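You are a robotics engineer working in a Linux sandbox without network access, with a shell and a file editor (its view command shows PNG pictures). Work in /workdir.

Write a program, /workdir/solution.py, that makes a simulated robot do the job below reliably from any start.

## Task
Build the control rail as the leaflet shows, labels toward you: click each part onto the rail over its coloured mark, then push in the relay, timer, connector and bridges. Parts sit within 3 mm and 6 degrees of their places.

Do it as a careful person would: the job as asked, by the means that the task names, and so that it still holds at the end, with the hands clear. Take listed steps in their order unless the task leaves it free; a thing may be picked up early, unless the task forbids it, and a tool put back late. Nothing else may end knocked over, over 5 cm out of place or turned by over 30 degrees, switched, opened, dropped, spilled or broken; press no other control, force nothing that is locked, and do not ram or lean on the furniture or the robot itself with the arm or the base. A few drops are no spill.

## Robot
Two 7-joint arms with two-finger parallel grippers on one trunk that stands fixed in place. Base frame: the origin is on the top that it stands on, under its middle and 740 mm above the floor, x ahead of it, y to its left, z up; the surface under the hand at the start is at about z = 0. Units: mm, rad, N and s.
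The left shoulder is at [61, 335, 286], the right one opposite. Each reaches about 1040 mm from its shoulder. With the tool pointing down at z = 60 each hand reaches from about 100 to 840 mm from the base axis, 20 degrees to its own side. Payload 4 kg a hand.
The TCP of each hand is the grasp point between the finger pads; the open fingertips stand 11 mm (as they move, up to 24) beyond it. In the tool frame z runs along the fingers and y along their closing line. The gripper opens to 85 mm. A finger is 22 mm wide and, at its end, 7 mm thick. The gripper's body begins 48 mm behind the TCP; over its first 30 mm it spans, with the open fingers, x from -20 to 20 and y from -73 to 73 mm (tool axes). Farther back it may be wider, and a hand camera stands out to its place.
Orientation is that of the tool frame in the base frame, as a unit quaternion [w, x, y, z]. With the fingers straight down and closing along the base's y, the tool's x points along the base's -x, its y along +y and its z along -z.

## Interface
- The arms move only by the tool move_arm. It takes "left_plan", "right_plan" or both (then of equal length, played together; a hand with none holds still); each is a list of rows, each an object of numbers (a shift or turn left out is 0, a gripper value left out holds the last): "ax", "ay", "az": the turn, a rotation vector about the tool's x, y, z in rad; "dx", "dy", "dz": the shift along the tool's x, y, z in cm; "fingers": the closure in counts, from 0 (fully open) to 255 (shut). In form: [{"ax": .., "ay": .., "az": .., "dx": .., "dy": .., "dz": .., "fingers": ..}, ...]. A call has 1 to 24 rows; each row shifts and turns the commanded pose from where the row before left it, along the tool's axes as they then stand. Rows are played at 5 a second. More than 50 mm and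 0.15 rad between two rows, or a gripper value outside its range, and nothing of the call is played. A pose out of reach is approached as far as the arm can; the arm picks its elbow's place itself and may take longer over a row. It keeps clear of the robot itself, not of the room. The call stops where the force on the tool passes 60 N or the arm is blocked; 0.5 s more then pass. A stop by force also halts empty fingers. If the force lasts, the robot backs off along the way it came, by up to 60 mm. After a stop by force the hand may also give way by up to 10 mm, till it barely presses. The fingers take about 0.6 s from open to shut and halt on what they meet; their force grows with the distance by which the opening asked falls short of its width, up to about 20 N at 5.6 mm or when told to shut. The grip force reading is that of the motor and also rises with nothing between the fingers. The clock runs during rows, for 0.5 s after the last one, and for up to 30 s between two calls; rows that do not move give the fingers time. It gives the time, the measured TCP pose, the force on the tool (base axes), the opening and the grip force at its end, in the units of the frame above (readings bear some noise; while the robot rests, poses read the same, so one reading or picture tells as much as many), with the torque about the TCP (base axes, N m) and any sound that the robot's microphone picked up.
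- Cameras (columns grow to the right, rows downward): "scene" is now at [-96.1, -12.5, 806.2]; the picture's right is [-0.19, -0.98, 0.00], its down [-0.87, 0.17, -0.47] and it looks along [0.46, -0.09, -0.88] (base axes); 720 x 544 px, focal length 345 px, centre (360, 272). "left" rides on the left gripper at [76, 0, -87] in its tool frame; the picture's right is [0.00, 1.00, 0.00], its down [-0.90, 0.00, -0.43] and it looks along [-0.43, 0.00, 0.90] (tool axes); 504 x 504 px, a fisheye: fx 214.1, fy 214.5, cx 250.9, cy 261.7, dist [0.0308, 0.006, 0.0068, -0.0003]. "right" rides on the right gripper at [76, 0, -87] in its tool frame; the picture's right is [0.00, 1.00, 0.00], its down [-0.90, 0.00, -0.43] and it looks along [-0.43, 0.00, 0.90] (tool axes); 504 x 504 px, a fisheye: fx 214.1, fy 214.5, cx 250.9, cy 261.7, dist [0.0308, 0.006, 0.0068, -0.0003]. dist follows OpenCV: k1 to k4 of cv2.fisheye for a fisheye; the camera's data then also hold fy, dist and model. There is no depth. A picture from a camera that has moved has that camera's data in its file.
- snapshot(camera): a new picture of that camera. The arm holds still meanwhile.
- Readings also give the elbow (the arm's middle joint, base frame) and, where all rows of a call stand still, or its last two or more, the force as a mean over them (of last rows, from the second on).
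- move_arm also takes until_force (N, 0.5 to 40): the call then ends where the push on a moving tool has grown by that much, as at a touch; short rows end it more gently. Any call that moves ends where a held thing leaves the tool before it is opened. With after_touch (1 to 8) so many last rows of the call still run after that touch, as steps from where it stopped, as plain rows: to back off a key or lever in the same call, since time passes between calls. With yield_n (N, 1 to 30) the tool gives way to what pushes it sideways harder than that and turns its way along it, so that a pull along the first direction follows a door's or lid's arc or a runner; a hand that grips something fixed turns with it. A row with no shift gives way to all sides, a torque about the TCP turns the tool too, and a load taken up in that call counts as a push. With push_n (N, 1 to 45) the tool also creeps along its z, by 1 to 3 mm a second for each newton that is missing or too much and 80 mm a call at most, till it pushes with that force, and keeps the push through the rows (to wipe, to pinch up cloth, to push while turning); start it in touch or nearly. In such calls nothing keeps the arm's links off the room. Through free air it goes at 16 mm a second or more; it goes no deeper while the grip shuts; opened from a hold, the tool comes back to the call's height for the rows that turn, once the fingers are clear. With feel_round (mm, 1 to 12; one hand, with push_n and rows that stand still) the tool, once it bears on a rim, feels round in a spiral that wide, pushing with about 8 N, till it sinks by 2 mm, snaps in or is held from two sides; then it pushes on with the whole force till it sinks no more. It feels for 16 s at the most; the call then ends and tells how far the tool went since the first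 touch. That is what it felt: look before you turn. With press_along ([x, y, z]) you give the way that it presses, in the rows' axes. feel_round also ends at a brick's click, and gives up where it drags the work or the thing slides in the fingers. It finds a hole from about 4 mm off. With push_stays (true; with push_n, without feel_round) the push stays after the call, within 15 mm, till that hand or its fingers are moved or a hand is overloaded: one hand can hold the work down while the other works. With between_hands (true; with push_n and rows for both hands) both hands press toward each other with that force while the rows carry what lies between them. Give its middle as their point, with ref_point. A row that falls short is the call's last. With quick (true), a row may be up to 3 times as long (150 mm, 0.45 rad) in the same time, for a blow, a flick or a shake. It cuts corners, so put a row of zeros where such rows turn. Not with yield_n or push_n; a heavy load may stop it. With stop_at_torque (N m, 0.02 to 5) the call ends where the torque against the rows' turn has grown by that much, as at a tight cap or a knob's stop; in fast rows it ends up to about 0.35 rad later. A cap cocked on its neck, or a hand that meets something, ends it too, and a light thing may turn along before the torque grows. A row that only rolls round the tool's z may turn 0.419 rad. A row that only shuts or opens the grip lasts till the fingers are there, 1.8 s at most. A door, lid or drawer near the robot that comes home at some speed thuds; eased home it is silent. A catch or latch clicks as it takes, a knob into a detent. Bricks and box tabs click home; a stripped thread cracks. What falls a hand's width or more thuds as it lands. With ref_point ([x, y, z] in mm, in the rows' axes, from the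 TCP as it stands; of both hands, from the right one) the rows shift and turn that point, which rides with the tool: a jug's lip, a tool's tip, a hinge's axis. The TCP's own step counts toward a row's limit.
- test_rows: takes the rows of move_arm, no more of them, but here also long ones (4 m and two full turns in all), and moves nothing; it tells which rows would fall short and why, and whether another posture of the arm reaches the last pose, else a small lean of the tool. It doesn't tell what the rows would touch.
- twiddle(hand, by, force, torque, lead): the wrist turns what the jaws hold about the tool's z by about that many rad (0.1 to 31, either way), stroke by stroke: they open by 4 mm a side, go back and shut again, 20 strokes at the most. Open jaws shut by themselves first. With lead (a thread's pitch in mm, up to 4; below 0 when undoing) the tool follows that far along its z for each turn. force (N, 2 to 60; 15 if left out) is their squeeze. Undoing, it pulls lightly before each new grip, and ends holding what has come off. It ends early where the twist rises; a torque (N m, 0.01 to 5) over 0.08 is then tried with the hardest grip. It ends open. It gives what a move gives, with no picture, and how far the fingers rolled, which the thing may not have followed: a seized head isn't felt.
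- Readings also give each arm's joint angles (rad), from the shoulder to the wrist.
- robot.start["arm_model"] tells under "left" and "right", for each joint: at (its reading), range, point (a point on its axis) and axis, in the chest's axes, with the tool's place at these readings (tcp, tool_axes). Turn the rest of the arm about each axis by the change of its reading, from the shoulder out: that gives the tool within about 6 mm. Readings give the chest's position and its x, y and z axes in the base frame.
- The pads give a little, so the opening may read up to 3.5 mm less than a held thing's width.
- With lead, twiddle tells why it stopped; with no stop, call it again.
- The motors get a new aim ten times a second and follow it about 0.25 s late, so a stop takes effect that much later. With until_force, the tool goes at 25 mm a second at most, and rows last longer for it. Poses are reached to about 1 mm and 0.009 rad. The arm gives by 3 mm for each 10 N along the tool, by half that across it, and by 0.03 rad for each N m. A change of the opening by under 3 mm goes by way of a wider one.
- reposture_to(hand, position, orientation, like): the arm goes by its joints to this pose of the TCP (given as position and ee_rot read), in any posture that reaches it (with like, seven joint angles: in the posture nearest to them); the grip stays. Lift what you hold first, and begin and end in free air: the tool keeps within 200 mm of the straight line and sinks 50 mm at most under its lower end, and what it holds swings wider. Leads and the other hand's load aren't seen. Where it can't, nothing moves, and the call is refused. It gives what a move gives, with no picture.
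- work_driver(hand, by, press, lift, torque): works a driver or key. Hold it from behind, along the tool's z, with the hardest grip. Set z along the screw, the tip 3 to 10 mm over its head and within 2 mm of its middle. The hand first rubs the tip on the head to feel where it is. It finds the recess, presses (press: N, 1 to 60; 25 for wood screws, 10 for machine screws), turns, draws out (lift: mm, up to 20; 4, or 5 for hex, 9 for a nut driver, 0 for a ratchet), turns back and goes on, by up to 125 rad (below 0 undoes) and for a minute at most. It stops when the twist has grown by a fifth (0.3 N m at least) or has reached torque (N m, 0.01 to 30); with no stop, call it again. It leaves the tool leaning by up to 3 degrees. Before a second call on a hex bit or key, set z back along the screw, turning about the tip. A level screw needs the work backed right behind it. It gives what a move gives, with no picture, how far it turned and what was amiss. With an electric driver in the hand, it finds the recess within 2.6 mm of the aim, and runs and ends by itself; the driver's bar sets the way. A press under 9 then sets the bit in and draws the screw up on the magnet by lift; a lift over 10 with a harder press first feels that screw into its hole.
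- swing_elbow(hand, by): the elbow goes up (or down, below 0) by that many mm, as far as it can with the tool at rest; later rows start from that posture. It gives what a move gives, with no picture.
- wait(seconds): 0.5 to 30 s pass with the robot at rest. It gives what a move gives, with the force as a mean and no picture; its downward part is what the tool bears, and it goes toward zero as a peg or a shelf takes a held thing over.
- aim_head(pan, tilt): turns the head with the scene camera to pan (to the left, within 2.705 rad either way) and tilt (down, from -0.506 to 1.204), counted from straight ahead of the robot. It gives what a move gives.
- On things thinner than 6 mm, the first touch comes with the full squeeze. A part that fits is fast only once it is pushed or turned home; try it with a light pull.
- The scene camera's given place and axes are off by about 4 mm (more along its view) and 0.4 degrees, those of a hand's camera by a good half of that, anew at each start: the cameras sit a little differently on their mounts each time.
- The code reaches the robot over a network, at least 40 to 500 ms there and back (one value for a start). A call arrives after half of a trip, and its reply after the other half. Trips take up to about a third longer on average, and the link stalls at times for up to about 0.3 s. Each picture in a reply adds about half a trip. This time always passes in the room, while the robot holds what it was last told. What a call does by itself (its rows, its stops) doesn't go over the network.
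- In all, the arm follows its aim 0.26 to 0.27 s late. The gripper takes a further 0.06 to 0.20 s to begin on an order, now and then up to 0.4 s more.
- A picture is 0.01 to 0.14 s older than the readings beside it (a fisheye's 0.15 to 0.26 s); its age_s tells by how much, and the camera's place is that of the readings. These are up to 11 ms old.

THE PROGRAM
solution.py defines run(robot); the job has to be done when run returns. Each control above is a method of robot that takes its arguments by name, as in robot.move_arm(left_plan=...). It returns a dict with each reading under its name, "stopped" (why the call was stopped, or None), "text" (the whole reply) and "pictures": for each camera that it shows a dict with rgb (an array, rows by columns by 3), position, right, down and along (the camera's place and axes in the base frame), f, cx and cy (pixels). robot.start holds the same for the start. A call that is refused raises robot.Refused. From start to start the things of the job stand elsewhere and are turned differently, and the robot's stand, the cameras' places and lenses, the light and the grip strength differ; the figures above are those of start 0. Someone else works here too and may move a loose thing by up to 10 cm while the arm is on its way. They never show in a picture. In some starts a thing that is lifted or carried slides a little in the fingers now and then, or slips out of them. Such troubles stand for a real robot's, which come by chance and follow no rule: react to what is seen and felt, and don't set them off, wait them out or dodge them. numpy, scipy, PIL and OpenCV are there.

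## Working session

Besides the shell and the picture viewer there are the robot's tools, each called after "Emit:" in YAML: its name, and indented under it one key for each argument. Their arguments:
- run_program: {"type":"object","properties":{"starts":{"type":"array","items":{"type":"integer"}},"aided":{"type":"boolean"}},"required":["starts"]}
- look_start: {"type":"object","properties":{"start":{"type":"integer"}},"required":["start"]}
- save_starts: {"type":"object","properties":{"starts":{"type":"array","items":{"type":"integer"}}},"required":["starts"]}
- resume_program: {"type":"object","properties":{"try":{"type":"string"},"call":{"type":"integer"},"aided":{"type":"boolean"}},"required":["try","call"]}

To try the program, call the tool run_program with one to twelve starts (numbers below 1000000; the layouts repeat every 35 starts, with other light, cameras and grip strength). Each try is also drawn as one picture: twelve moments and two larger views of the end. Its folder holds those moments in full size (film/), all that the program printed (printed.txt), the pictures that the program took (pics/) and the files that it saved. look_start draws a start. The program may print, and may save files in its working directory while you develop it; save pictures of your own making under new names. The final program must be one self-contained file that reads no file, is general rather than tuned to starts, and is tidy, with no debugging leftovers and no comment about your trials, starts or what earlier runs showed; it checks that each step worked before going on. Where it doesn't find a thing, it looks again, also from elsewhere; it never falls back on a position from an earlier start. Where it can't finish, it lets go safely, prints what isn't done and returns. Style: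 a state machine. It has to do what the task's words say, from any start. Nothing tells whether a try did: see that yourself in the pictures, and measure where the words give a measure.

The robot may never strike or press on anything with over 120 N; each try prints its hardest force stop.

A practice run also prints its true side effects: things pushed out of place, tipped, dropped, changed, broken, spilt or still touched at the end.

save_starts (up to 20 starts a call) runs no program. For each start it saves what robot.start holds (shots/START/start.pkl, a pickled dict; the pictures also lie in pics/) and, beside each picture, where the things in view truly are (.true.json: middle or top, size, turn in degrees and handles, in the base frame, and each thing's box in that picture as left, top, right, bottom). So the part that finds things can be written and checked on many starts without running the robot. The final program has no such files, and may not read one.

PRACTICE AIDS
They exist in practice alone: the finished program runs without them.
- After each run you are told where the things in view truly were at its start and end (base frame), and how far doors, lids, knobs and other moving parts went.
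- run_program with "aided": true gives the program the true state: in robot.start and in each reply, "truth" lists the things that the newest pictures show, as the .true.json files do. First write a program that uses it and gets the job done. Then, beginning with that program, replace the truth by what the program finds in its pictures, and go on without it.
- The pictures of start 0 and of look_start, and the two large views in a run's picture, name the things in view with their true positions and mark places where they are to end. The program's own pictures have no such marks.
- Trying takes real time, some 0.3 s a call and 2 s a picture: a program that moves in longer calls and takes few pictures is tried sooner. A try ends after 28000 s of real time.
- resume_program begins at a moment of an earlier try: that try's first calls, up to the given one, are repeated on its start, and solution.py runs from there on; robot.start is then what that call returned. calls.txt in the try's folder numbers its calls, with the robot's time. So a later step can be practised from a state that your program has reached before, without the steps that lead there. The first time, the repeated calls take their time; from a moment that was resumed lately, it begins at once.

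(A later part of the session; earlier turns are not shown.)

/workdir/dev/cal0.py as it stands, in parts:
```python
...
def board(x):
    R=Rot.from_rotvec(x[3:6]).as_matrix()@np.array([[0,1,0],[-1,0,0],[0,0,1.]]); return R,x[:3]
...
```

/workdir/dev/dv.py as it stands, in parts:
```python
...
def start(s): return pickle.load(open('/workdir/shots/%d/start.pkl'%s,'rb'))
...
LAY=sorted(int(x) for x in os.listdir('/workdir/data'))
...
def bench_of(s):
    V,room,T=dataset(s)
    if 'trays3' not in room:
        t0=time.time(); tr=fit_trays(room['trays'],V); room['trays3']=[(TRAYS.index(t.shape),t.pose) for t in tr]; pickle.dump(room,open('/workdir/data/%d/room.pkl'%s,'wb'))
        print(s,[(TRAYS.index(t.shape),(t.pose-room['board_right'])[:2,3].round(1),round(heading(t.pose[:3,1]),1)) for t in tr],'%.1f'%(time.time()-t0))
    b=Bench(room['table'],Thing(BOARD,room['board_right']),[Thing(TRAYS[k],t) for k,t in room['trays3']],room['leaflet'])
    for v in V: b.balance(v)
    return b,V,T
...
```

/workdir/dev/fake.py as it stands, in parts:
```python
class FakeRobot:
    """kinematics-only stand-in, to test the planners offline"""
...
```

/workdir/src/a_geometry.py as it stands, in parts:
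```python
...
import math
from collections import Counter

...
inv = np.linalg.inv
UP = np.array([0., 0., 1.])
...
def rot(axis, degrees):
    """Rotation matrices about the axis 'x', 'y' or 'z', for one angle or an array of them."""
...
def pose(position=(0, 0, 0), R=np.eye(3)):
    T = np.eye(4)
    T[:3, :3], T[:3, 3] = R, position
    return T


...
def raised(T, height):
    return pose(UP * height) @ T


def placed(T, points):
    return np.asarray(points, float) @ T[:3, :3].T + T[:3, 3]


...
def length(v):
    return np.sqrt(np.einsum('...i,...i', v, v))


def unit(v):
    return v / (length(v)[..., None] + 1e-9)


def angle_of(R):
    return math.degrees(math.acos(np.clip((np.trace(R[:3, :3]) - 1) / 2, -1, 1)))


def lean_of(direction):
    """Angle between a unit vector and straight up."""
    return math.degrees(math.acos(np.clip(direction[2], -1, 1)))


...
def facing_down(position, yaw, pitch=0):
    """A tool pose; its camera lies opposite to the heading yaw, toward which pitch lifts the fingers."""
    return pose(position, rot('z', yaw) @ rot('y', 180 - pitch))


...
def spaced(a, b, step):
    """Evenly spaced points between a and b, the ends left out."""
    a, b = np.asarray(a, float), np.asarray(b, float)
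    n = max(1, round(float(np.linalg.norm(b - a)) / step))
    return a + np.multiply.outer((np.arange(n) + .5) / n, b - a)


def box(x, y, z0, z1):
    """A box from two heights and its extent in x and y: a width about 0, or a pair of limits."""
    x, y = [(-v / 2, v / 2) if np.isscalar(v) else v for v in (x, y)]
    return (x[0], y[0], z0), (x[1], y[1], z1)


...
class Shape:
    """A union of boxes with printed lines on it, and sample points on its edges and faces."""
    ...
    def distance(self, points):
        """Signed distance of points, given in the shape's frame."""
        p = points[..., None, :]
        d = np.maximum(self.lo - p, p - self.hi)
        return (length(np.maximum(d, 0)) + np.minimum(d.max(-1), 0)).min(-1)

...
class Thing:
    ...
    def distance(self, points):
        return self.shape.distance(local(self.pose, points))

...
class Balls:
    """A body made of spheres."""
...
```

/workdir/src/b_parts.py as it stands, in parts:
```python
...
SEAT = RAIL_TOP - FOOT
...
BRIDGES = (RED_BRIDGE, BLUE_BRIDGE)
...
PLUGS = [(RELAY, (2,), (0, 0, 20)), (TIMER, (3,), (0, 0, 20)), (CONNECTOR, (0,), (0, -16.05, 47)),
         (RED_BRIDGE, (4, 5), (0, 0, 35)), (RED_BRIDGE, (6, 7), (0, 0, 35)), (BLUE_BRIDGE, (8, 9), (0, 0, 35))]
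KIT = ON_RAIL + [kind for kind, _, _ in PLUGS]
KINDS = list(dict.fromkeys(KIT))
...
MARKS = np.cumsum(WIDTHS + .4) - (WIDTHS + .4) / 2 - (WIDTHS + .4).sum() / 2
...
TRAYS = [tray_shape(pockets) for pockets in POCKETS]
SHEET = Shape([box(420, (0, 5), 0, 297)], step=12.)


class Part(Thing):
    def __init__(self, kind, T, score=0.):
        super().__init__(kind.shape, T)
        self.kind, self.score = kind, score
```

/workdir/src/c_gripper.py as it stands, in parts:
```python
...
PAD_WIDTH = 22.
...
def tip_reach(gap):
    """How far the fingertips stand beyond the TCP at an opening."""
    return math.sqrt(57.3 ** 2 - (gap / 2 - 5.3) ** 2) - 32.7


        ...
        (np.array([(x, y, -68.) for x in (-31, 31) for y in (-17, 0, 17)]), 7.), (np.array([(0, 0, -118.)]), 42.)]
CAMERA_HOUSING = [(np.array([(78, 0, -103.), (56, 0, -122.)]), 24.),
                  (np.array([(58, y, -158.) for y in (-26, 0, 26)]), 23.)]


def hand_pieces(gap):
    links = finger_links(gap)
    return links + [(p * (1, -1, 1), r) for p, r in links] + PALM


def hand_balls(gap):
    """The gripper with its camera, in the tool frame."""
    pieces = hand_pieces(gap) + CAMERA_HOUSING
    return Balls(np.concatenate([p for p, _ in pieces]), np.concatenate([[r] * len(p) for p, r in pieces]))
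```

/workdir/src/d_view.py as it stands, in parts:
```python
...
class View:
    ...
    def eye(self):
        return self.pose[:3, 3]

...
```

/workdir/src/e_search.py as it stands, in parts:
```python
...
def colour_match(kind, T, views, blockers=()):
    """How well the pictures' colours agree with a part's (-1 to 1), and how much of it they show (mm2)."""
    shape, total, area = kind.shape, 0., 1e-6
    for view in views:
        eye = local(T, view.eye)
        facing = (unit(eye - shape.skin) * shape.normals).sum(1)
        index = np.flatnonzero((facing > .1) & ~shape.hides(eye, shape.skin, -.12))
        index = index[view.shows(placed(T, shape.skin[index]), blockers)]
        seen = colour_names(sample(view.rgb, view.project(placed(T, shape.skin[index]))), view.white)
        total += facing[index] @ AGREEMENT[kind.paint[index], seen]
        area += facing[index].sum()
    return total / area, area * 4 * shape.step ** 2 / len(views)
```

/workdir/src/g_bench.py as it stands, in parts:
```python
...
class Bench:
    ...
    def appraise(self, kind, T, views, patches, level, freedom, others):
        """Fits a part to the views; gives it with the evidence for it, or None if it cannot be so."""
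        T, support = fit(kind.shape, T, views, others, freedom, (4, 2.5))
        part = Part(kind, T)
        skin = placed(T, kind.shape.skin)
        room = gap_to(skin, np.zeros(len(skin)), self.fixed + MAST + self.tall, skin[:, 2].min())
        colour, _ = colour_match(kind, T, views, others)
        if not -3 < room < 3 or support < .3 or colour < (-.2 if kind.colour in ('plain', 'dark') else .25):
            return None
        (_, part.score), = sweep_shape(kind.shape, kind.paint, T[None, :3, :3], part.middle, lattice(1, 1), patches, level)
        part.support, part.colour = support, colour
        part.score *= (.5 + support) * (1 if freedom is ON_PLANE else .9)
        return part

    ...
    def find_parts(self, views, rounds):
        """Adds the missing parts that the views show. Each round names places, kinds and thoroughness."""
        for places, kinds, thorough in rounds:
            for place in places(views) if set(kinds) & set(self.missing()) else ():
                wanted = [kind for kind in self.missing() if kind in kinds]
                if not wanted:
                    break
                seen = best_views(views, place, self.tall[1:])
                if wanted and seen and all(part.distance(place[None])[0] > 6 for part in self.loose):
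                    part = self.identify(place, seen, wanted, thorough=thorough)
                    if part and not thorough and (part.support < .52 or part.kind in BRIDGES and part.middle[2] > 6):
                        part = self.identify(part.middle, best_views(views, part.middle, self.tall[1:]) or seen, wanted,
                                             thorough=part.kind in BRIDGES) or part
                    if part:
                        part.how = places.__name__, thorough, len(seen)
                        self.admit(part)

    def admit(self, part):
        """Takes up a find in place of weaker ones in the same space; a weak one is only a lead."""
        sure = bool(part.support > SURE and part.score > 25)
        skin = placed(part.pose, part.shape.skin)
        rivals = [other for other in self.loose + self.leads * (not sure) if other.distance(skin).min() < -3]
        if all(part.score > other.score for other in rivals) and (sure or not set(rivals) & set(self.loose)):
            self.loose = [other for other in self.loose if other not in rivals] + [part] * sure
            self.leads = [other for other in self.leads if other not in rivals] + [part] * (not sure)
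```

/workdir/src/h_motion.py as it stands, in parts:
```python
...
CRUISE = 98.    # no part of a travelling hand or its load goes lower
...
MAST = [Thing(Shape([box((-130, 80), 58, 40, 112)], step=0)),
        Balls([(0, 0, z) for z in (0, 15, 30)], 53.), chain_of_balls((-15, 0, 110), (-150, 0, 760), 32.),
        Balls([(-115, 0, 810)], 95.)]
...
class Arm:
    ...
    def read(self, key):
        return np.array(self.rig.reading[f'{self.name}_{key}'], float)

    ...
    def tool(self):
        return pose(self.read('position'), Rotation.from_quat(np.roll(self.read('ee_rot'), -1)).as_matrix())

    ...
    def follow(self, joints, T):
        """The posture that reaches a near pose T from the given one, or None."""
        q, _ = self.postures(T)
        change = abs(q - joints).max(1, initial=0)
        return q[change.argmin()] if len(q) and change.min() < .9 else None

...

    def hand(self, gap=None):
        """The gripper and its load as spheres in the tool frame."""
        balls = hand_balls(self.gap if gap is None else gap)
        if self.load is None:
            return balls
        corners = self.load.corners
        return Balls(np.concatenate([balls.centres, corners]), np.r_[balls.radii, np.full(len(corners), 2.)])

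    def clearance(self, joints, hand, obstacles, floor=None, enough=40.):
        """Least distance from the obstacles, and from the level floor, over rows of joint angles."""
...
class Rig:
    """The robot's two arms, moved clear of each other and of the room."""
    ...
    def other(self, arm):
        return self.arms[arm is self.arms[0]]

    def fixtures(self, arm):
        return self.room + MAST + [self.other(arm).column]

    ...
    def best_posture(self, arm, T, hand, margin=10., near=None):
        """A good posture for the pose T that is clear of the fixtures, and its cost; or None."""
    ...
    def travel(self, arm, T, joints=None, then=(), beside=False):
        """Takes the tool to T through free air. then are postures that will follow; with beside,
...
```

```bash
cd /workdir; git add -A src dev >/dev/null 2>&1; git commit -qm "finder and motion" ; cat dev/base1.py; cat dev/ex4.py dev/ex5.py; cat /tmp/t12.py; cat dev/vt.py | head -60
```

```text
import math, pickle, time
import numpy as np
from scipy.spatial.transform import Rotation as Rot
np.set_printoptions(precision=2,suppress=True,linewidth=160)
def pose(p=(0,0,0),R=np.eye(3)):
    T=np.eye(4); T[:3,:3]=R; T[:3,3]=p; return T
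def Rz(a): return Rot.from_euler('z',a,degrees=True).as_matrix()
def Ry(a): return Rot.from_euler('y',a,degrees=True).as_matrix()
def Rx(a): return Rot.from_euler('x',a,degrees=True).as_matrix()
DOWN=np.diag([-1.,1.,-1.])
def down(p,yaw=0,pitch=0,roll=0): return pose(p,Rz(yaw)@Ry(-pitch)@Rx(roll)@DOWN)
inv=np.linalg.inv
def tipz(gap): return 11+math.sqrt(57.3**2-(gap/2-5.3)**2)-43.7
def counts(gap): return int(np.clip((85.2-gap)/0.334,0,255))
def wrap(a): return (a+np.pi)%(2*np.pi)-np.pi
def note(r):
    keep=[l for l in r['text'].split('\n') if not any(l.startswith(k) for k in('time','left_','right_','chest','head','left joints','right joints'))]
    return ' | '.join(keep)
def zyz(M):
    b=np.arccos(np.clip(M[...,2,2],-1,1)); return np.arctan2(M[...,1,2],M[...,0,2]),b,np.arctan2(M[...,2,1],-M[...,2,0])
class Arm:
    def __init__(s,bot,h):
        s.b=bot;s.h=h; s.side=1 if h=='left' else -1
        s.S=np.array([60,330*s.side,285.7]); s.lim=np.array(bot.r.start['arm_model'][h]['range'])
        s.sg=np.array([-1,1,1,1,1,1,1]) if h=='left' else np.array([1,1,-1,1,-1,1,-1])
        s.cmd=s.T
    def __getitem__(s,k): return s.b.last[s.h+'_'+k]
    @property
    def T(s):
        q=s['ee_rot']; return pose(s['position'],Rot.from_quat([q[1],q[2],q[3],q[0]]).as_matrix())
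    @property
    def q(s): return np.array(s['joint angles'])
    def postures(s,T):
        W=T[:3,3]-309.5*T[:3,2]; d=W-s.S; L=np.linalg.norm(d); d=d/L
        if not 250<L<725: return []
        a=(420.8**2-314.4**2+L*L)/(2*L); r=math.sqrt(420.8**2-a*a)
        u=np.array([0,0,1.])-d*d[2]; u/=np.linalg.norm(u); v=np.cross(d,u); out=[]
        for psi in np.radians(np.arange(-70,71,5)):
            E=s.S+a*d+r*(u*math.cos(psi)+v*math.sin(psi)); z=(E-s.S)/420.8; f=(W-E)/314.4
            y=np.cross(z,f); q4=math.atan2(np.linalg.norm(y),z@f); y/=np.linalg.norm(y)
            U=np.stack([np.cross(y,z),y,z],1); F=np.stack([np.cross(y,f),y,f],1)
            A=np.array(zyz(U)); B=np.array(zyz(F.T@T[:3,:3]@np.diag([-1.,-1,1])))
            for fa in(0,1):
                for fb in(0,1):
                    aa=A*[1,-1,1]+[np.pi,0,np.pi] if fa else A; bb=B*[1,-1,1]+[np.pi,0,np.pi] if fb else B
                    q=wrap(np.r_[aa,q4,bb]*s.sg)
                    m=min((q-s.lim[:,0]).min(),(s.lim[:,1]-q).min())
                    if m>0.08: out.append((abs(psi)+2*fa+2*fb+3*max(0,.4-m)+max(0,-E[1]-520)/30,q,E))
        return sorted(out,key=lambda o:o[0])
    def jump(s,T):
        P=s.postures(T); q=Rot.from_matrix(T[:3,:3]).as_quat(); t0=s.b.last['time']
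        if not P: print('no posture',T[:3,3]); return False
        try: s.b.last=r=s.b.r.reposture_to(hand=s.h,position=[float(x) for x in T[:3,3]],orientation=[float(q[i]) for i in(3,0,1,2)],like=[float(x) for x in P[0][1]])
        except s.b.r.Refused as e: print('refused',T[:3,3],e); return False
        s.cmd=T.copy(); s.report('jump',T,t0); print('    like',P[0][1],'got',s.q,'E',P[0][2],s['elbow'])
        if r['stopped']: s.cmd=s.T
        return True
    def report(s,w,T,t0):
        M=s.T; print(w,s.h,T[:3,3],'err',M[:3,3]-T[:3,3],np.degrees(Rot.from_matrix(M[:3,:3]@T[:3,:3].T).as_rotvec()),'dt %.1f'%(s.b.last['time']-t0),'F',s['force'],'M',s['torque'],'gap',s['finger_gap'],note(s.b.last))
    def rows(s,A,B,step=48,fingers=None):
        rv=Rot.from_matrix(A[:3,:3].T@B[:3,:3]).as_rotvec(); d=B[:3,3]-A[:3,3]
        n=max(1,math.ceil(np.linalg.norm(d)/step),math.ceil(np.linalg.norm(rv)/0.145)); R=A[:3,:3]; out=[]
        for i in range(n):
            row=dict(zip(('dx','dy','dz','ax','ay','az'),map(float,np.r_[R.T@d/n/10,rv/n])))
            if fingers is not None: row['fingers']=fingers
            out.append(row); R=R@Rot.from_rotvec(rv/n).as_matrix()
        return out
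    def go(s,T,step=48,fingers=None,still=0,**k):
        rows=s.rows(s.cmd,T,step,fingers)+[{}]*still; t0=s.b.last['time']
        for i in range(0,len(rows),24):
            s.b.last=r=s.b.r.move_arm(**{s.h+'_plan':rows[i:i+24]},**k)
            if r['stopped']: break
        s.report('go',T,t0)
        if r['stopped'] and 'line' in r['stopped']:
            d=T[:3,3]-s.cmd[:3,3]; d/=np.linalg.norm(d); s.cmd=pose(s.cmd[:3,3]+d*(d@(s.T[:3,3]-s.cmd[:3,3])),T[:3,:3])
        elif r['stopped'] or 'measured one' in r['text']: s.cmd=s.T
        else: s.cmd=T.copy()
        return r
    def by(s,d,**k): return s.go(pose(d)@s.cmd,**k)
    def test(s,T):
        rv=Rot.from_matrix(s.cmd[:3,:3].T@T[:3,:3]).as_rotvec(); d=s.cmd[:3,:3].T@(T[:3,3]-s.cmd[:3,3])/10
        r=s.b.r.test_rows(**{s.h+'_plan':[dict(zip(('dx','dy','dz','ax','ay','az'),map(float,np.r_[d,rv])))]}); print('test',{k:v for k,v in r.items() if k not in('truth',)}); return r
    def grip(s,gap):
        t0=s.b.last['time']; s.b.last=r=s.b.r.move_arm(**{s.h+'_plan':[{'fingers':counts(gap)}]}); print('grip',gap,s['finger_gap'],s['grip_force'],'F',s['force'],'dt %.1f'%(r['time']-t0),note(r)); return r
    def servo(s,T,steps=(8,4,2,0),d=(0,0,1)):
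        bias=np.eye(4)
        for h in steps:
            G=pose(np.array(d)*h)@T; s.go(G@bias); bias=inv(s.T)@s.cmd
    def shot(s,name):
        r=s.b.r.snapshot(camera=s.h); c=dict(r['pictures'][s.h]); T=s.T; c['tcp'],c['R']=T[:3,3],T[:3,:3]; c['gap']=s['finger_gap']; c['truth']=r.get('truth'); c['hand']=s.h; c['q']=s.q
        c['other']=(s.b.L if s.h=='right' else s.b.R).T
        pickle.dump(c,open(name+'.pkl','wb')); return c
class Bot:
    def __init__(s,robot):
        s.r=robot; s.last=robot.start; s.L=Arm(s,'left'); s.R=Arm(s,'right')
def lookpose(target,dist,az,el,above=25):
    d=Rz(az)@np.array([math.cos(math.radians(el)),0,-math.sin(math.radians(el))])
    T=down([0,0,0],az,90-el+above-25.6)
    T[:3,3]=np.array(target,float)-dist*d-T[:3,:3]@np.array([76,0,-87.]); return T
def pick(A,x,y,yaw,top,w,off=0,depth=14):
    T=down([x,y,top-depth+tipz(w)],yaw)@pose([off,0,0])
    A.jump(pose([0,0,110])@T); A.go(pose([0,0,20])@T,fingers=counts(w+16)); A.servo(T,(8,0)); A.grip(0); G=inv(A.T)@pose([x,y,0],Rz(yaw)); A.by([0,0,110]); return G
def put(A,G,u,dv=0,w=36,n=7,name=''):
    T=pose([310+dv,-75-u,13.5],Rz(90))@inv(G)
    A.jump(pose([0,0,90])@T); A.servo(T,(20,12,8)); A.shot(name+'_hover')
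    A.by([0,0,-12],step=2,until_force=4)
    for i in range(n):
        r=A.by([0,0,-2],still=2)
        if 'click' in r['text']: break
    A.shot(name+'_in')
def run(robot):
    b=Bot(robot); L,R=b.L,b.R
    L.jump(down([350,400,300],45))
    G=pick(R,559,-338,161,56,56); put(R,G,-86.4,name='psu')
    R.by([0,0,6],still=2); R.by([0,0,4],still=2);R.by([0,0,2],still=2); R.grip(72); R.by([0,0,100])
    G=pick(R,418,0,57,46,36,5); put(R,G,3.2,name='g1')
    R.by([0,0,3],still=2)
    for i in range(3): R.by([0,-1,0],still=2)
    R.by([0,3,0],still=2); R.grip(50); R.by([0,0,100])
    G=pick(R,410,74,136,46,36,5); put(R,G,15.6,dv=1.2,name='g2'); R.by([0,0,3]); R.grip(50); R.by([0,0,100])
    G=pick(R,459,-74,-11,46,36,5); put(R,G,52.8,dv=-2,name='b1'); R.by([0,0,3]); R.grip(50); R.by([0,0,100]); R.grip(85); R.shot('end')
    R.test(pose([0,0,-300])@R.cmd)
import os
def servo(A,T,d=(0,0,1),h0=8,tol=.35):
    bias=np.eye(4); hs=[h0+6,h0+3,h0]+[h0]*4
    for i,h in enumerate(hs):
        G=pose(np.array(d)*h)@T; A.go(G@bias,still=1); bias=inv(A.T)@A.cmd
        e=(A.T-G)[:3,3]; e-=np.array(d)*(e@np.array(d))
        if i>=2 and np.linalg.norm(e)<tol: break
def pick(A,x,y,yaw,top,w,off=0,depth=14):
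    T=down([x,y,top-depth+tipz(w)],yaw)@pose([off,0,0])
    A.jump(pose([0,0,110])@T); A.go(pose([0,0,20])@T,fingers=counts(w+16)); A.servo(T,(8,0)); A.grip(0); G=inv(A.T)@pose([x,y,0],Rz(yaw)); A.by([0,0,110]); return G
def push(A,n=7,d=2):
    for i in range(n):
        r=A.by([0,0,-d],still=2)
        if 'heard' in r['text']: break
def put(A,G,u):
    T=pose([310,-75-u,13.5],Rz(90))@inv(G)
    A.jump(pose([0,0,90])@T); servo(A,T)
    if 'heard' not in A.by([0,0,-12],step=2,until_force=6)['text']: push(A)
    A.grip(50); A.by([0,0,100])
def expA(b):
    L,R=b.L,b.R
    def orbit(A,name,c,azs,el=40,dist=95):
        for k,az in enumerate(azs):
            T=lookpose(c,dist,az,el,22)
            if k==0: A.jump(pose([0,0,90])@T)
            else: A.by([0,0,50]); A.go(pose([0,0,50])@T)
            A.go(T); A.shot('%s_%d'%(name,k))
        A.by([0,0,130])
    L.jump(down([350,400,300],60))
    orbit(R,'timer',[492,-385,20],[20,60,100]); orbit(R,'teal',[435,-514,20],[-30,-70,-110],45,110); orbit(R,'brk',[210,-528,35],[-110,-150],40,110)
    R.jump(down([420,-400,400],-60))
    orbit(L,'conn',[170,-240,15],[-110,-150],45,110)
    orbit(L,'bridge',[204,44,5],[-100,-150,170],50,95)
    orbit(L,'slot',[235,215,15],[170,130],60,100)
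    orbit(L,'green',[166,227,23],[170,220],40,110)
    orbit(L,'stop',[549,191,20],[-10,-40,-80],35,100)
    for k,az in enumerate((180,215)):
        L.jump(lookpose([0,0,120],330,az,20,15)); L.shot('mast_%d'%k)
def expB(b):
    R=b.R; r=b.r
    R.jump(down([310,-60,150],90))
    for d in ([0,0,-50],[30,0,0],[0,-40,0],[0,0,40]):
        R.by(d)
        for i in range(3): b.last=r.wait(seconds=0.5); R.report('   wait',R.cmd,0)
    for d in ([0,0,-50],[30,0,0],[0,40,0],[0,0,50]): R.by(d,still=2)
    print('small z');  R.by([0,0,-20])
    for i in range(10): R.by([0,0,-2])
    print('small y')
    for i in range(8): R.by([0,.5,0])
    for i in range(8): R.by([0,-.5,0])
    print('dither')
    for i in range(4):
        R.by([10,10,0]); rows=[]
        for a in (.4,-.7,.5,-.3,.14,-.04): rows.append(dict(dx=a,dy=a*(1 if i%2 else -1),dz=a))
        b.last=r.move_arm(right_plan=rows); R.report('   dith',R.cmd,0)
    print('roll'); t=b.last['time']
    b.last=r.move_arm(right_plan=[{'az':-.41}]*8); print(b.last['time']-t,R.q,note(b.last)); R.cmd=R.cmd@pose(R=Rz(-math.degrees(.41*8)))
    R.report('roll',R.cmd,t)
    for p,yaw in (([450,-500,170],-100),([210,-528,170],-140),([450,-300,170],-100),([420,100,170],-60),([150,0,170],-20),([310,-60,170],90)):
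        R.go(down(p,yaw)); print('   q',R.q,R['elbow'])
def expC(b):
    L,R=b.L,b.R
    L.jump(down([350,400,300],-60))
    put(R,pick(R,418,0,57,46,36,5),3.2); put(R,pick(R,410,74,136,46,36,5),15.6)
    P=pose([204,44,4.5],Rz(40)@Rx(90))
    T=down(P[:3,3]+P[:3,2]*-5.5,-50); T[2,3]=tipz(23)+1
    T2=down(T[:3,3],-50)
    R.jump(pose([0,0,100])@T); R.go(pose([0,0,20])@T,fingers=counts(36)); R.shot('br_over'); servo(R,T,h0=0); R.grip(0); G=inv(R.T)@P; R.shot('br_held0'); R.by([0,0,120]); R.shot('br_held1')
    R.jump(down([350,-17,230],90,45)); P=R.T@G; print(P)
    T=P@down([0,0,13.5-7+tipz(9)],0); z=P[:3,2]
    if T[0,0]<0: T=T@pose(R=Rz(180))
    L.jump(pose(z*70)@T); L.go(pose(z*30)@T,fingers=counts(22)); L.shot('ho_0'); R.shot('ho_0r'); L.test(T)
    servo(L,T,z,10); L.shot('ho_1'); servo(L,T,z,0); L.shot('ho_2'); R.shot('ho_2r'); L.grip(0); H=inv(L.T)@R.T@G; R.grip(40); L.by(z*50); L.shot('ho_3'); R.shot('ho_3r')
    R.jump(down([420,-400,300],60))
    T=pose([310,-75-9.4,13.5+46+1.5],Rz(90))@inv(H)
    L.jump(pose([0,0,80])@T); servo(L,T,h0=15); L.shot('ins_0')
    L.by([0,0,-20],step=2,until_force=4); L.shot('ins_1'); push(L,10); L.shot('ins_2'); L.by([0,0,4]); L.grip(30); L.by([0,0,40]); L.shot('ins_3')
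def run(robot):
    {0:expA,35:expB,140:expB,175:expB,70:expC}[int(os.getcwd().split('start')[-1])](Bot(robot))
exec(open('/workdir/dev/dv.py').read())
for s in list(map(int,sys.argv[1:])) or LAY:
    b,V,T=bench_of(s); t0=time.time()
    b.find_parts(V,[(b.spots,VIVID,False),(b.spots,KINDS,False),(b.pockets,KINDS,False),(b.faint_spots,KINDS,False)])
    print(s,len(b.loose),'%.0fs'%(time.time()-t0),'missing',[k.name for k in b.missing()],'min support %.2f'%min(p.support for p in b.loose))
    for p in b.loose+b.leads:
        m=match(p,T)
        if m not in('ok','new') or p.support<.45 or p.score<45 or (lean_of(p.pose[:3,2])>3 and p.kind not in BRIDGES): print('    %-15s'%p.kind.name,p.middle.round(),'up %.0f'%lean_of(p.pose[:3,2]),'%.0f %.2f %.2f'%(p.score,p.support,p.colour),m,p.how,'LEAD'*(p in b.leads))
    pickle.dump([(p.kind.name,p.pose,p.score,p.support,p.colour) for p in b.loose],open('/workdir/data/%d/parts.pkl'%s,'wb'))
import json,numpy as np,cv2,glob,os
from PIL import Image
def load(path):
    path=path.replace('.png','').replace('.json','')
    c=json.load(open(path+'.json'))
    c={k:(np.array(v,float) if isinstance(v,list) else v) for k,v in c.items()}
    c['rgb']=np.array(Image.open(path+'.png').convert('RGB')); return c
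def proj(c,P):
    d=np.asarray(P,float)-c['position']
    x,y,z=d@c['right'],d@c['down'],d@c['along']
    if c.get('model')=='fisheye':
        r=np.hypot(x,y)+1e-9; th=np.arctan2(r,z); k=c['dist']; t2=th*th
        s=th*(1+t2*(k[0]+t2*(k[1]+t2*(k[2]+t2*k[3]))))/r
        return np.stack([c['f']*x*s+c['cx'],c['fy']*y*s+c['cy']],-1)
    return np.stack([c['f']*x/z+c['cx'],c['f']*y/z+c['cy']],-1)
def ray(c,uv):
    uv=np.asarray(uv,float)
    x=(uv[...,0]-c['cx'])/c['f']; y=(uv[...,1]-c['cy'])/c.get('fy',c['f'])
    if c.get('model')=='fisheye':
        td=np.hypot(x,y)+1e-9; th=td.copy(); k=c['dist']
        for _ in range(10):
            t2=th*th; th=td/(1+t2*(k[0]+t2*(k[1]+t2*(k[2]+t2*k[3]))))
        x,y,z=x/td*np.sin(th),y/td*np.sin(th),np.cos(th)
    else: z=np.ones_like(x)
    d=x[...,None]*c['right']+y[...,None]*c['down']+z[...,None]*c['along']
    return d/np.linalg.norm(d,axis=-1,keepdims=True)
def onz(c,uv,z=0):
    d=ray(c,uv); return c['position']+d*((z-c['position'][2])/d[...,2])[...,None]
def plane(c,o,u,v,w,h,res):
    a,b=np.meshgrid((np.arange(int(w/res))+.5)*res-w/2,(np.arange(int(h/res))+.5)*res-h/2)
    P=np.array(o,float)+a[...,None]*np.array(u,float)+b[...,None]*np.array(v,float)
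    m=proj(c,P).astype(np.float32)
    return cv2.remap(c['rgb'],m[...,0],m[...,1],cv2.INTER_CUBIC)
def top(c,x,y,z,w,h,res): return plane(c,[x,y,z],[0,-1,0],[-1,0,0],w,h,res)
def persp(c,target,fov,n=700):
    d=np.array(target,float)-c['position']; d/=np.linalg.norm(d)
    r=-c['right']; r=r-d*(r@d); r/=np.linalg.norm(r); dn=np.cross(d,r)
    w=2*np.tan(np.radians(fov/2))*100
    return plane(c,c['position']+100*d,r,dn,w,w,w/n*0.99999)
def sheet(ims,cols,path):
    h=max(i.shape[0] for i in ims); w=max(i.shape[1] for i in ims)
    rows=-(-len(ims)//cols); S=np.zeros((rows*h,cols*w,3),np.uint8)
    for k,i in enumerate(ims):
        if i.ndim==2: i=np.dstack([i]*3)
        S[k//cols*h:k//cols*h+i.shape[0],k%cols*w:k%cols*w+i.shape[1]]=i
    Image.fromarray(S).save(path)
def gain(im,g=1.5): return np.clip(im.astype(float)*g,0,255).astype(np.uint8)
import pickle
def pk(p): return pickle.load(open(p if p.endswith('.pkl') else p+'.pkl','rb'))
def upr(c,target,fov,n=500):
    d=np.array(target,float)-c['position']; d/=np.linalg.norm(d)
    r=np.cross(d,[0,0,1.]); r/=np.linalg.norm(r); dn=np.cross(d,r)
    w=2*np.tan(np.radians(fov/2))*100
    return plane(c,c['position']+100*d,r,dn,w,w,w/n*0.99999)bash: git: command not found
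```

View /workdir/start0/pics/000_scene.png

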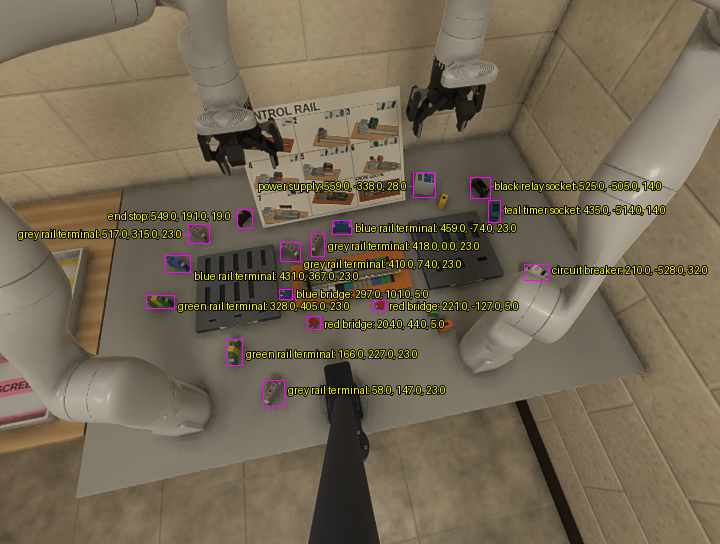

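```bash
cd /workdir; mkdir -p bak; cp -r src bak/src_a
python - <<'E'
import pickle
s=pickle.load(open('/workdir/shots/0/start.pkl','rb'))
print(s['arm_model']['left']['range'], s['arm_model']['right']['range']); print([k for k in s]); print(s['text'])
E
python - <<'E'
import re
def sub(f,a,b):
    t=open(f).read(); assert t.count(a)==1,(f,a,t.count(a)); open(f,'w').write(t.replace(a,b))
sub('/workdir/src/c_gripper.py','''CAMERA_HOUSING = [(np.array([(78, 0, -103.), (56, 0, -122.)]), 24.),
                  (np.array([(58, y, -158.) for y in (-26, 0, 26)]), 23.)]
''','''BEHIND_LENS = [(np.array([(78, 0, -103.), (56, 0, -122.)]), 24.), (np.array([(58, y, -158.) for y in (-26, 0, 26)]), 23.),
               (np.array([(0, 0, -160.), (0, 0, -200.)]), 46.)]
''')
sub('/workdir/src/c_gripper.py','''def hand_balls(gap):
    """The gripper with its camera, in the tool frame."""
    pieces = hand_pieces(gap) + CAMERA_HOUSING
''','''def hand_balls(gap, load=None):
    """The gripper with its camera and with the part that it holds, in the tool frame."""
    pieces = hand_pieces(gap) + BEHIND_LENS + ([(load.corners, 0.)] if load else [])
''')
sub('/workdir/src/h_motion.py','''    def hand(self, gap=None):
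        """The gripper and its load as spheres in the tool frame."""
        balls = hand_balls(self.gap if gap is None else gap)
        if self.load is None:
            return balls
        corners = self.load.corners
        return Balls(np.concatenate([balls.centres, corners]), np.r_[balls.radii, np.full(len(corners), 2.)])
''','''    def hand(self):
        return hand_balls(self.gap, self.load)
''')
sub('/workdir/src/e_search.py','''    """How well the pictures' colours agree with a part's (-1 to 1), and how much of it they show (mm2)."""''','''    """How well the pictures' colours agree with a part's, from -1 to 1."""''')
sub('/workdir/src/e_search.py','return total / area, area * 4 * shape.step ** 2 / len(views)','return total / area')
sub('/workdir/src/g_bench.py','colour, _ = colour_match','colour = colour_match')
sub('/workdir/src/g_bench.py','''                        part.how = places.__name__, thorough, len(seen)
''','')
sub('/workdir/src/g_bench.py','part.support, part.colour = support, colour','part.support = support')
sub('/workdir/src/g_bench.py','''        rivals = [other for other in self.loose + self.leads * (not sure) if other.distance(skin).min() < -3]
        if all(part.score > other.score for other in rivals) and (sure or not set(rivals) & set(self.loose)):
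''','''        rivals = [other for other in self.loose + self.leads
                  if other.distance(skin).min() < -3 or length(other.middle - part.middle) < 8]
        if all((sure, part.score) > (other in self.loose, other.score) for other in rivals):
''')
sub('/workdir/src/b_parts.py','''    def __init__(self, kind, T, score=0.):
        super().__init__(kind.shape, T)
        self.kind, self.score = kind, score
''','''    """A part of the kit. score is the evidence for it in the pictures, support the share of its edges that was seen."""

    def __init__(self, kind, T):
        super().__init__(kind.shape, T)
        self.kind, self.score, self.support = kind, 0., 0.
''')
sub('/workdir/src/b_parts.py','''SHEET = Shape([box(420, (0, 5), 0, 297)], step=12.)
''','')
E
cat > src/i_plan.py <<'E'


# ------------------------------------------------------------------------------------- planning

STEEPEST = 62.    # the most that the tool may lean at the table
FACES = [np.eye(3), rot('y', 90), rot('y', -90), rot('x', 90), rot('x', -90), rot('x', 180)]
Grip = namedtuple('Grip', 'tool width opening cost')        # tool is the tool's pose in the part's frame
Reach = namedtuple('Reach', 'tool hover joints cost')       # joints is the posture at hover, clear above tool
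Pick = namedtuple('Pick', 'part arm grip reach purpose cost')


def way_out(T):
    """The most upward direction in the plane of the pads."""
    return unit(UP - T[:3, 1] * T[2, 1])


def hover_over(T, hand):
    """The pose on the way out from T at which the hand is high enough to travel."""
    lowest = (placed(T, hand.centres)[:, 2] - hand.radii).min()
    return pose(way_out(T) * max(CRUISE - lowest, 25) / way_out(T)[2]) @ T


def clearances(tools, hand, obstacles, enough=6.):
    """For each of some similar tool poses, the hand's least distance from the table and the obstacles."""
    found = [np.zeros(0)]
    for i in range(0, len(tools), 64):
        points = hand.centres @ tools[i:i + 64, :3, :3].transpose(0, 2, 1) + tools[i:i + 64, None, :3, 3]
        least = np.minimum(points[..., 2] - hand.radii, enough)
        middles = points.mean(0)
        spread = length(points - middles).max(0) + hand.radii
        for obstacle in obstacles:
            near = obstacle.distance(middles) - spread < enough
            if near.any():
                least[:, near] = np.minimum(least[:, near], obstacle.distance(points[:, near]) - hand.radii[near])
        found.append(least.min(1))
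    return np.concatenate(found)


def grips_on(kind, hold, yaw, pitch, offsets, depths):
    """Tool poses in a part's frame that grip a hold from one direction, the width gripped, and their costs."""
    R, middle = facing_down((0, 0, 0), yaw, pitch)[:3, :3], hold.mean(0)
    width = float(abs(R[:, 1]) @ (hold[1] - hold[0]))
    ticks = [[middle[k]] if abs(R[k, 1]) > .5 else spaced(*hold[:, k], 1.) for k in range(3)]
    face = (np.stack(np.meshgrid(*ticks), -1).reshape(-1, 3) - middle) @ R
    offsets, tips = np.array(offsets, float), face[:, 2].min() - .5 + np.array(depths)
    across, along = 1. * (abs(face[:, 0] - offsets[:, None]) < PAD_WIDTH / 2), 1. * (face[:, 2] < tips[:, None])
    area = across @ along.T + 1e-6
    lever = (across * face[:, 0]) @ along.T / area - (kind.shape.middle - middle) @ R[:, 0]
    i, j = np.nonzero(area > 45)
    tools = np.tile(pose(R=R), (len(i), 1, 1))
    tools[:, :3, 3] = middle + np.c_[offsets[i], np.zeros(len(i)), tips[j] - tip_reach(width)] @ R.T
    return tools, width, 70 / area[i, j] + abs(lever[i, j]) / 15


def resting(kind, R):
    """The pose of a part that is turned by R and stands on the table at the origin."""
    return pose(-R @ kind.shape.middle * (1, 1, 0) - UP * (kind.shape.corners @ R[2]).min(), R)


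def turns_needed(kind, R):
    """How many quarter turns a part is from the way in which it is best picked up: upright, a bridge flat."""
    if kind in BRIDGES:
        return round(math.acos(min(abs(R[2, 1]), 1)) / (np.pi / 2), 1)
    return round(lean_of(R[:3, 2]) / 90, 1)


class Planner:
    """Chooses grips and postures that keep clear of everything."""

    def __init__(self, rig, bench):
        self.rig, self.bench = rig, bench
        self.failed = []    # arms with tool poses that did not work

    def obstacles(self, place, but=None):
        bench = self.bench
        things = bench.fixed + bench.loose + bench.tall + MAST + [arm.column for arm in self.rig.arms]
        return [thing for thing in things if thing is not but and thing.distance(place[None])[0] < 300]

    def reach(self, arm, T, width, load, empty=False):
        """How an arm comes down to T; with its load or, if empty, to fetch it. None if it cannot."""
        laden = hand_balls(width, load)
        found = self.rig.best_posture(arm, T, hand_balls(width), 3.)
        hover = hover_over(T, hand_balls(85) if empty else laden)
        if not found or any(arm.follow(found[0], high) is None for high in (hover, hover_over(T, laden))):
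            return None
        joints = arm.follow(found[0], hover)
        if arm.clearance(joints, hand_balls(85) if empty else laden, self.rig.fixtures(arm)) < 5:
            return None
        repeats = sum(other is arm and length((T - U)[:3, 3]) < 40 and angle_of(inv(U) @ T) < 20 for other, U in self.failed)
        return Reach(T, hover, joints, .5 * found[1] + 2.5 * repeats)

    def best_grip(self, part, tools, width, costs):
        """The best of some grips that is free to be taken, or None."""
        obstacles = self.obstacles(part.middle)
        if not len(tools) or lean_of(-(part.pose @ tools[0])[:3, 2]) > STEEPEST:
            return None
        order = np.argsort(costs)
        order = order[clearances(part.pose @ tools[order], hand_balls(width + 3), obstacles, 1.) >= .9]
        way = way_out(part.pose @ tools[0])
        path = np.array([pose(way * h) for h in (4, 8, 13, 19, 26, 35, 48, 65, 90)])
        best = None
        for i, opening in itertools.product(order[np.unique(np.geomspace(1, len(order), 24).astype(int)) - 1]
                                            if len(order) else (), (width + 15, width + 7)):
            if best is None or costs[i] + 4 / 6 < best.cost:
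                T, hand = part.pose @ tools[i], hand_balls(opening)
                room = min(clearances(path @ T, hand, obstacles).min(), clearances(T[None], hand, obstacles)[0] * 5)
                if room > 1.5 and (best is None or costs[i] + 4 / room < best.cost):
                    best = Grip(tools[i], width, opening, costs[i] + 4 / room)
        return best

    def mounting(self, arm, load, width, goal):
        """How an arm brings the part in its hand to its place, or None."""
        obstacles, found = self.obstacles(goal[:3, 3]), []
        for twin in load.kind.twins:
            T = goal @ twin @ inv(load.pose)
            room = min(clearances(T[None], hand_balls(width + more), obstacles)[0] for more in (0, 6))
            reach = room > .2 and lean_of(-T[:3, 2]) < 20 and self.reach(arm, T, width, load)
            found += [reach._replace(cost=reach.cost + 1 / min(room, 3))] if reach else []
        return min(found, key=lambda reach: reach.cost, default=None)

    def free_spots(self, but):
        """The roomiest places on the bare table near the board."""
        spots = self.bench.cells[::4, ::4].reshape(-1, 3) * (1, 1, 0)
        spots = spots[(length(spots - self.bench.board.middle) < 480) & (spots[:, 0] > 130) & (spots[:, 0] < self.bench.table[0, 1] - 90)]
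        bench = self.bench
        things = bench.fixed + bench.loose + bench.leads + bench.tall + MAST + [arm.column for arm in self.rig.arms]
        room = np.min([thing.distance(spots + UP * z) for thing in things if thing is not but for z in (5, 60)], 0)
        worth = np.minimum(room, 85) - .04 * length(spots - self.bench.board.middle)
        chosen = []
        for _ in range(8):
            chosen.append(spots[worth.argmax()])
            worth[length(spots - chosen[-1]) < 70] = -1e9
        return chosen

    def setting_down(self, arm, load, width, spots, but=None):
        """How an arm sets the part in its hand down on the table, as near to upright as it can; or None."""
        kind, hands = load.kind, [hand_balls(width), hand_balls(width + 12)]
        for R in sorted(FACES, key=lambda R: (turns_needed(kind, R), abs(R[2]) @ kind.shape.size)):
            T = resting(kind, R) @ inv(load.pose)
            lift = max(0., 1 - clearances(T[None], hands[0], [])[0])
            if lean_of(-T[:3, 2]) > STEEPEST + 3 or lift > 3:
                continue
            found = []
            for rank, spot in enumerate(spots):
                obstacles = self.obstacles(spot, but)
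                for yaw in range(0, 360, 45):
                    U = pose(spot + UP * lift, rot('z', yaw)) @ T
                    path = np.array([raised(U, h) for h in (6, 30, 60)])
                    if all(clearances(path, hand, obstacles).min() >= 6 for hand in (hands[1], hand_balls(width, load))):
                        reach = self.reach(arm, U, width, load)
                        found += [reach._replace(cost=reach.cost + .2 * rank + 3 * turns_needed(kind, R))] if reach else []
                if len(found) > 5:
                    break
            if found:
                return min(found, key=lambda reach: reach.cost)
        return None

    def meeting(self, giver, load, width):
        """Where an arm offers a bridge, held by its ends, to the other one: the Reach of each, or None."""
        taker, found = self.rig.other(giver), []
        for x, z in itertools.product((330, 280, 380, 230), (165, 220)):
            T = facing_down((x, 0, z), math.copysign(90, taker.shoulder[1]), 45)
            T = T if (T @ load.pose)[2, 2] > 0 else T @ pose(R=rot('z', 180))
            offer = self.rig.best_posture(giver, T, hand_balls(width, load), 20.)
            for yaw in (0, 180) if offer else ():
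                U = T @ load.pose @ facing_down((0, 0, load.kind.holds[0][1, 2] - 7 + tip_reach(9)), yaw)
                hover = U @ pose((0, 0, -75))
                take = self.rig.best_posture(taker, hover, hand_balls(85), 20.)
                if take and taker.follow(take[0], U) is not None:
                    repeats = sum(length((V - T)[:3, 3]) < 30 or length((V - U)[:3, 3]) < 30 for _, V in self.failed)
                    found.append((Reach(T, T, offer[0], .3 * offer[1] + repeats + z / 200), Reach(U, hover, take[0], .3 * take[1])))
        return min(found, key=lambda pair: pair[0].cost + pair[1].cost, default=None)

    def picks_to_mount(self, part, goal):
        """Picks after which the part can go straight to its place."""
        obstacles = self.obstacles(goal[:3, 3], part)
        for yaw in (0, 180):
            tools, width, costs = grips_on(part.kind, part.kind.holds[0], yaw, 0, range(-9, 10), (7, 9, 11, 12, 13, 16, 20, 25))
            for twin in part.kind.twins:
                room = np.min([clearances(goal @ twin @ tools, hand_balls(width + more), obstacles, 2.4) for more in (0, 6)], 0)
                keep = room > 1
                grip = self.best_grip(part, tools[keep], width, costs[keep] + 1.5 / room[keep])
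                for arm in self.rig.arms if grip else ():
                    yield arm, grip, 'carry', lambda load: self.mounting(arm, load, width, goal)

    def picks_to_hand_over(self, part):
        """Picks of a lying bridge by its ends that leave its top free, with the camera on the pins' side."""
        for yaw in (90, 270):
            tools, width, costs = grips_on(part.kind, part.kind.holds[0], yaw, 90, (12,), (7, 8))
            grip = self.best_grip(part, tools, width, costs + 1)
            for arm in self.rig.arms if grip else ():
                yield arm, grip, 'hand_over', lambda load: (self.meeting(arm, load, width) or [None])[0]

    def picks_to_set_down(self, part):
        """Picks after which the part can be set down in the open, turned toward upright."""
        kind, spots, options = part.kind, self.free_spots(part), []
        for hold, yaw, pitch in itertools.product(kind.holds, range(0, 360, 90), range(-180, 180, 15)):
            direction = facing_down((0, 0, 0), yaw, pitch)[:3, 2]
            leans = [lean_of(-R @ direction) for R in [part.pose[:3, :3]] + FACES]
            faces = [(turns_needed(kind, R), lean, i) for i, (R, lean) in enumerate(zip(FACES, leans[1:])) if lean <= STEEPEST]
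            if leans[0] <= STEEPEST and faces:
                turns, lean, i = min(faces)
                tools, width, costs = grips_on(kind, hold, yaw, pitch, range(-12, 13, 3), range(6, 31, 2))
                lift = np.maximum(0, 1.5 - clearances(resting(kind, FACES[i]) @ tools, hand_balls(width), []))
                costs += 3 * turns + (leans[0] / 55) ** 2 + (lean / 55) ** 2 + lift / 2
                options += [(costs[lift < 3].min(), tools[lift < 3], width, costs[lift < 3], turns)] * bool((lift < 3).any())
        for _, tools, width, costs, turns in sorted(options, key=lambda option: option[0]):
            grip = self.best_grip(part, tools, width, costs)
            for arm in self.rig.arms if grip else ():
                yield arm, grip._replace(cost=grip.cost + 3 - 3 * turns), 'set_down', lambda load: self.setting_down(arm, load, width, spots, part)

    def weigh(self, part, options, enough=8):
        """The first few options that an arm can carry out, with their whole costs."""
        picks = []
        for arm, grip, purpose, onward in options:
            load = Part(part.kind, inv(grip.tool))
            reach = self.reach(arm, part.pose @ grip.tool, grip.width, load, empty=True)
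            then = reach and onward(load)
            picks += [Pick(part, arm, grip, reach, purpose, grip.cost + reach.cost + then.cost)] if then else []
            if len(picks) >= enough:
                break
        return picks

    def pick(self, parts, goal):
        """The best way to pick up one of the parts on its way to the goal (None: out of the way), or None."""
        picks = []
        for part in parts if goal is not None else ():
            picks += self.weigh(part, self.picks_to_mount(part, goal))
            picks += self.weigh(part, self.picks_to_hand_over(part)) if part.kind in BRIDGES else []
        for part in parts:
            if min([pick.cost for pick in picks], default=99) > 6.5:
                picks += self.weigh(part, self.picks_to_set_down(part), 6)
        return min(picks, key=lambda pick: pick.cost, default=None)
E
sed -i 's/^from collections import Counter/from collections import Counter, namedtuple/' src/a_geometry.py
cat > /tmp/p1.py <<'E'
exec(open('/workdir/dev/dv.py').read()); exec(open('/workdir/dev/fake.py').read())
BY={k.name:k for k in KINDS}
def goal_of(b,i):
    if i<13: return b.board.pose@pose((MARKS[i],0,SEAT))
    k,h,seat=PLUGS[i-13]; return b.board.pose@pose((np.mean([MARKS[j] for j in h]),0,SEAT))@pose(seat)
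for s in list(map(int,sys.argv[1:])) or LAY:
    b,V,T=bench_of(s); del V
    b.loose=[Part(BY[p[0]],p[1]) for p in pickle.load(open('/workdir/data/%d/parts.pkl'%s,'rb'))]
    rig=Rig(FakeRobot(s)); rig.room=b.tall; pl=Planner(rig,b); T0=time.time(); out=[]
    for i,k in enumerate(KIT):
        for n in range(4):
            t0=time.time(); g=goal_of(b,i); p=pl.pick([q for q in b.loose if q.kind is k],g)
            if not p: print(s,k.name,'NO PLAN',[(q.middle.round(),round(lean_of(q.pose[:3,2]))) for q in b.loose if q.kind is k]); break
            tip=placed(p.grip.tool,(0,0,tip_reach(p.grip.width)))
            if len(sys.argv)==2 or p.purpose=='set_down' or p.cost>5: print(s,'%-14s'%k.name,p.part.middle.round(),'up %.0f'%lean_of(p.part.pose[:3,2]),p.arm.name,p.purpose,'tip',tip.round(1),'w',p.grip.width,p.grip.opening,'lean %.0f'%lean_of(-p.reach.tool[:3,2]),'cost %.1f %.1f %.1f'%(p.grip.cost,p.reach.cost,p.cost),'%.1fs'%(time.time()-t0))
            b.loose.remove(p.part)
            if p.purpose!='set_down': break
            load=Part(k,inv(p.grip.tool)); r=pl.setting_down(p.arm,load,p.grip.width,pl.free_spots(None)); P=r.tool@load.pose; b.loose.append(Part(k,pose(P[:3,3]*(1,1,0)+UP*resting(k,P[:3,:3])[2,3],P[:3,:3])))
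            print('     ->',b.loose[-1].middle.round(),'up %.0f'%lean_of(P[:3,2]),'lean %.0f'%lean_of(-r.tool[:3,2]))
        b.fitted.append(Part(k,g))
    print(s,'total %.0fs'%(time.time()-T0))
E
python /tmp/p1.py 0
```

```text
[[-3.05433, 3.05433], [-2.19911, 2.19911], [-3.05433, 3.05433], [0.03491, 2.53073], [-3.05433, 3.05433], [-2.04204, 2.04204], [-3.05433, 3.05433]] [[-3.05433, 3.05433], [-2.19911, 2.19911], [-3.05433, 3.05433], [0.03491, 2.53073], [-3.05433, 3.05433], [-2.04204, 2.04204], [-3.05433, 3.05433]]
['stopped', 'text', 'time', 'left_position', 'left_ee_rot', 'left_force', 'left_torque', 'left_finger_gap', 'left_grip_force', 'left_joint angles', 'left_elbow', 'right_position', 'right_ee_rot', 'right_force', 'right_torque', 'right_finger_gap', 'right_grip_force', 'right_joint angles', 'right_elbow', 'chest position', 'chest axes', 'head pan, tilt', 'pictures', 'arm_model']
time: 0.0
left_position: [448.9, 100.3, 296.0]
left_ee_rot: [0.0, 0.0, 1.0, 0.0]
left_force: [-0.5, 0.9, -0.1]
left_torque: [-0.01, -0.03, -0.04]
left_finger_gap: 85.0
left_grip_force: 0.1
left_joint angles: [0.234, 0.393, -0.442, 1.443, 0.169, 1.342, 2.456]
left_elbow: [213.7, 298.0, 672.5]
right_position: [458.1, -292.9, 315.4]
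right_ee_rot: [0.0, 0.0, 1.0, 0.0]
right_force: [-0.6, 0.0, 0.7]
right_torque: [-0.01, 0.01, -0.01]
right_finger_gap: 85.1
right_grip_force: 0.0
right_joint angles: [-0.766, 0.62, -1.48, 1.548, 0.618, 1.536, 2.424]
right_elbow: [222.0, -505.5, 630.3]
chest position: [0.2, 0.1, 285.7]
chest axes: [[1.0, 0.0004, 0.0], [-0.0004, 1.0, 0.0], [0.0, 0.0, 1.0]]
head pan, tilt: [-0.192, 1.079]
0 power supply   [ 559. -338.   28.] up 0 right carry tip [-0.  0. 31.] w 56.0 71.0 lean 0 cost 1.4 0.2 2.0 0.1s
0 breaker        [ 211. -529.   31.] up 0 right carry tip [ 4.  0. 43.] w 36.0 51.0 lean 0 cost 1.7 0.8 3.0 0.2s
0 black socket   [ 527. -505.   14.] up 0 right carry tip [-2.  0.  3.] w 56.0 71.0 lean 0 cost 1.5 0.1 2.1 0.4s
0 teal socket    [ 435. -514.   14.] up 0 right carry tip [-2.  0.  3.] w 56.0 71.0 lean 0 cost 1.5 0.1 2.1 0.3s
0 grey terminal  [418.   1.  23.] up 0 left carry tip [ 3.  0. 33.] w 36.0 51.0 lean 0 cost 1.7 0.1 2.3 1.7s
0 grey terminal  [409.  75.  23.] up 0 right carry tip [-7.  0. 33.] w 36.0 51.0 lean 0 cost 1.9 0.1 2.5 1.1s
0 grey terminal  [518. 315.  23.] up 0 left carry tip [-7.  0. 33.] w 36.0 51.0 lean 0 cost 1.9 0.1 2.5 0.7s
0 grey terminal  [ 59. 147.  23.] up 0 right carry tip [ 7.  0. 33.] w 36.0 51.0 lean 0 cost 1.9 0.1 2.7 0.3s
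0 blue terminal  [459. -74.  23.] up 0 left carry tip [ 7. -0. 33.] w 36.0 51.0 lean 0 cost 1.9 0.0 2.5 0.8s
0 blue terminal  [431. 368.  23.] up 0 left carry tip [-7.  0. 33.] w 36.0 51.0 lean 0 cost 1.9 0.1 2.5 0.3s
0 green terminal [167. 227.  23.] up 0 right carry tip [-7.  0. 33.] w 36.0 51.0 lean 0 cost 1.9 0.1 2.8 0.7s
0 green terminal [329. 405.  23.] up 0 left carry tip [ 7. -0. 33.] w 36.0 51.0 lean 0 cost 1.9 0.6 3.0 0.4sTraceback (most recent call last):
  File "/tmp/p1.py", line 12, in <module>
    t0=time.time(); g=goal_of(b,i); p=pl.pick([q for q in b.loose if q.kind is k],g)
                                      ~~~~~~~^^^^^^^^^^^^^^^^^^^^^^^^^^^^^^^^^^^^^^^
  File "/workdir/src/i_plan.py", line 232, in pick
    picks += self.weigh(part, self.picks_to_set_down(part), 6)
             ~~~~~~~~~~^^^^^^^^^^^^^^^^^^^^^^^^^^^^^^^^^^^^^^^
  File "/workdir/src/i_plan.py", line 215, in weigh
    for arm, grip, purpose, onward in options:
                                      ^^^^^^^
  File "/workdir/src/i_plan.py", line 206, in picks_to_set_down
    options += [(costs[lift < 3].min(), tools[lift < 3], width, costs[lift < 3], turns)] * bool((lift < 3).any())
                 ~~~~~~~~~~~~~~~~~~~^^
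    return umr_minimum(a, axis, None, out, keepdims, initial, where)
ValueError: zero-size array to reduction operation minimum which has no identity
```

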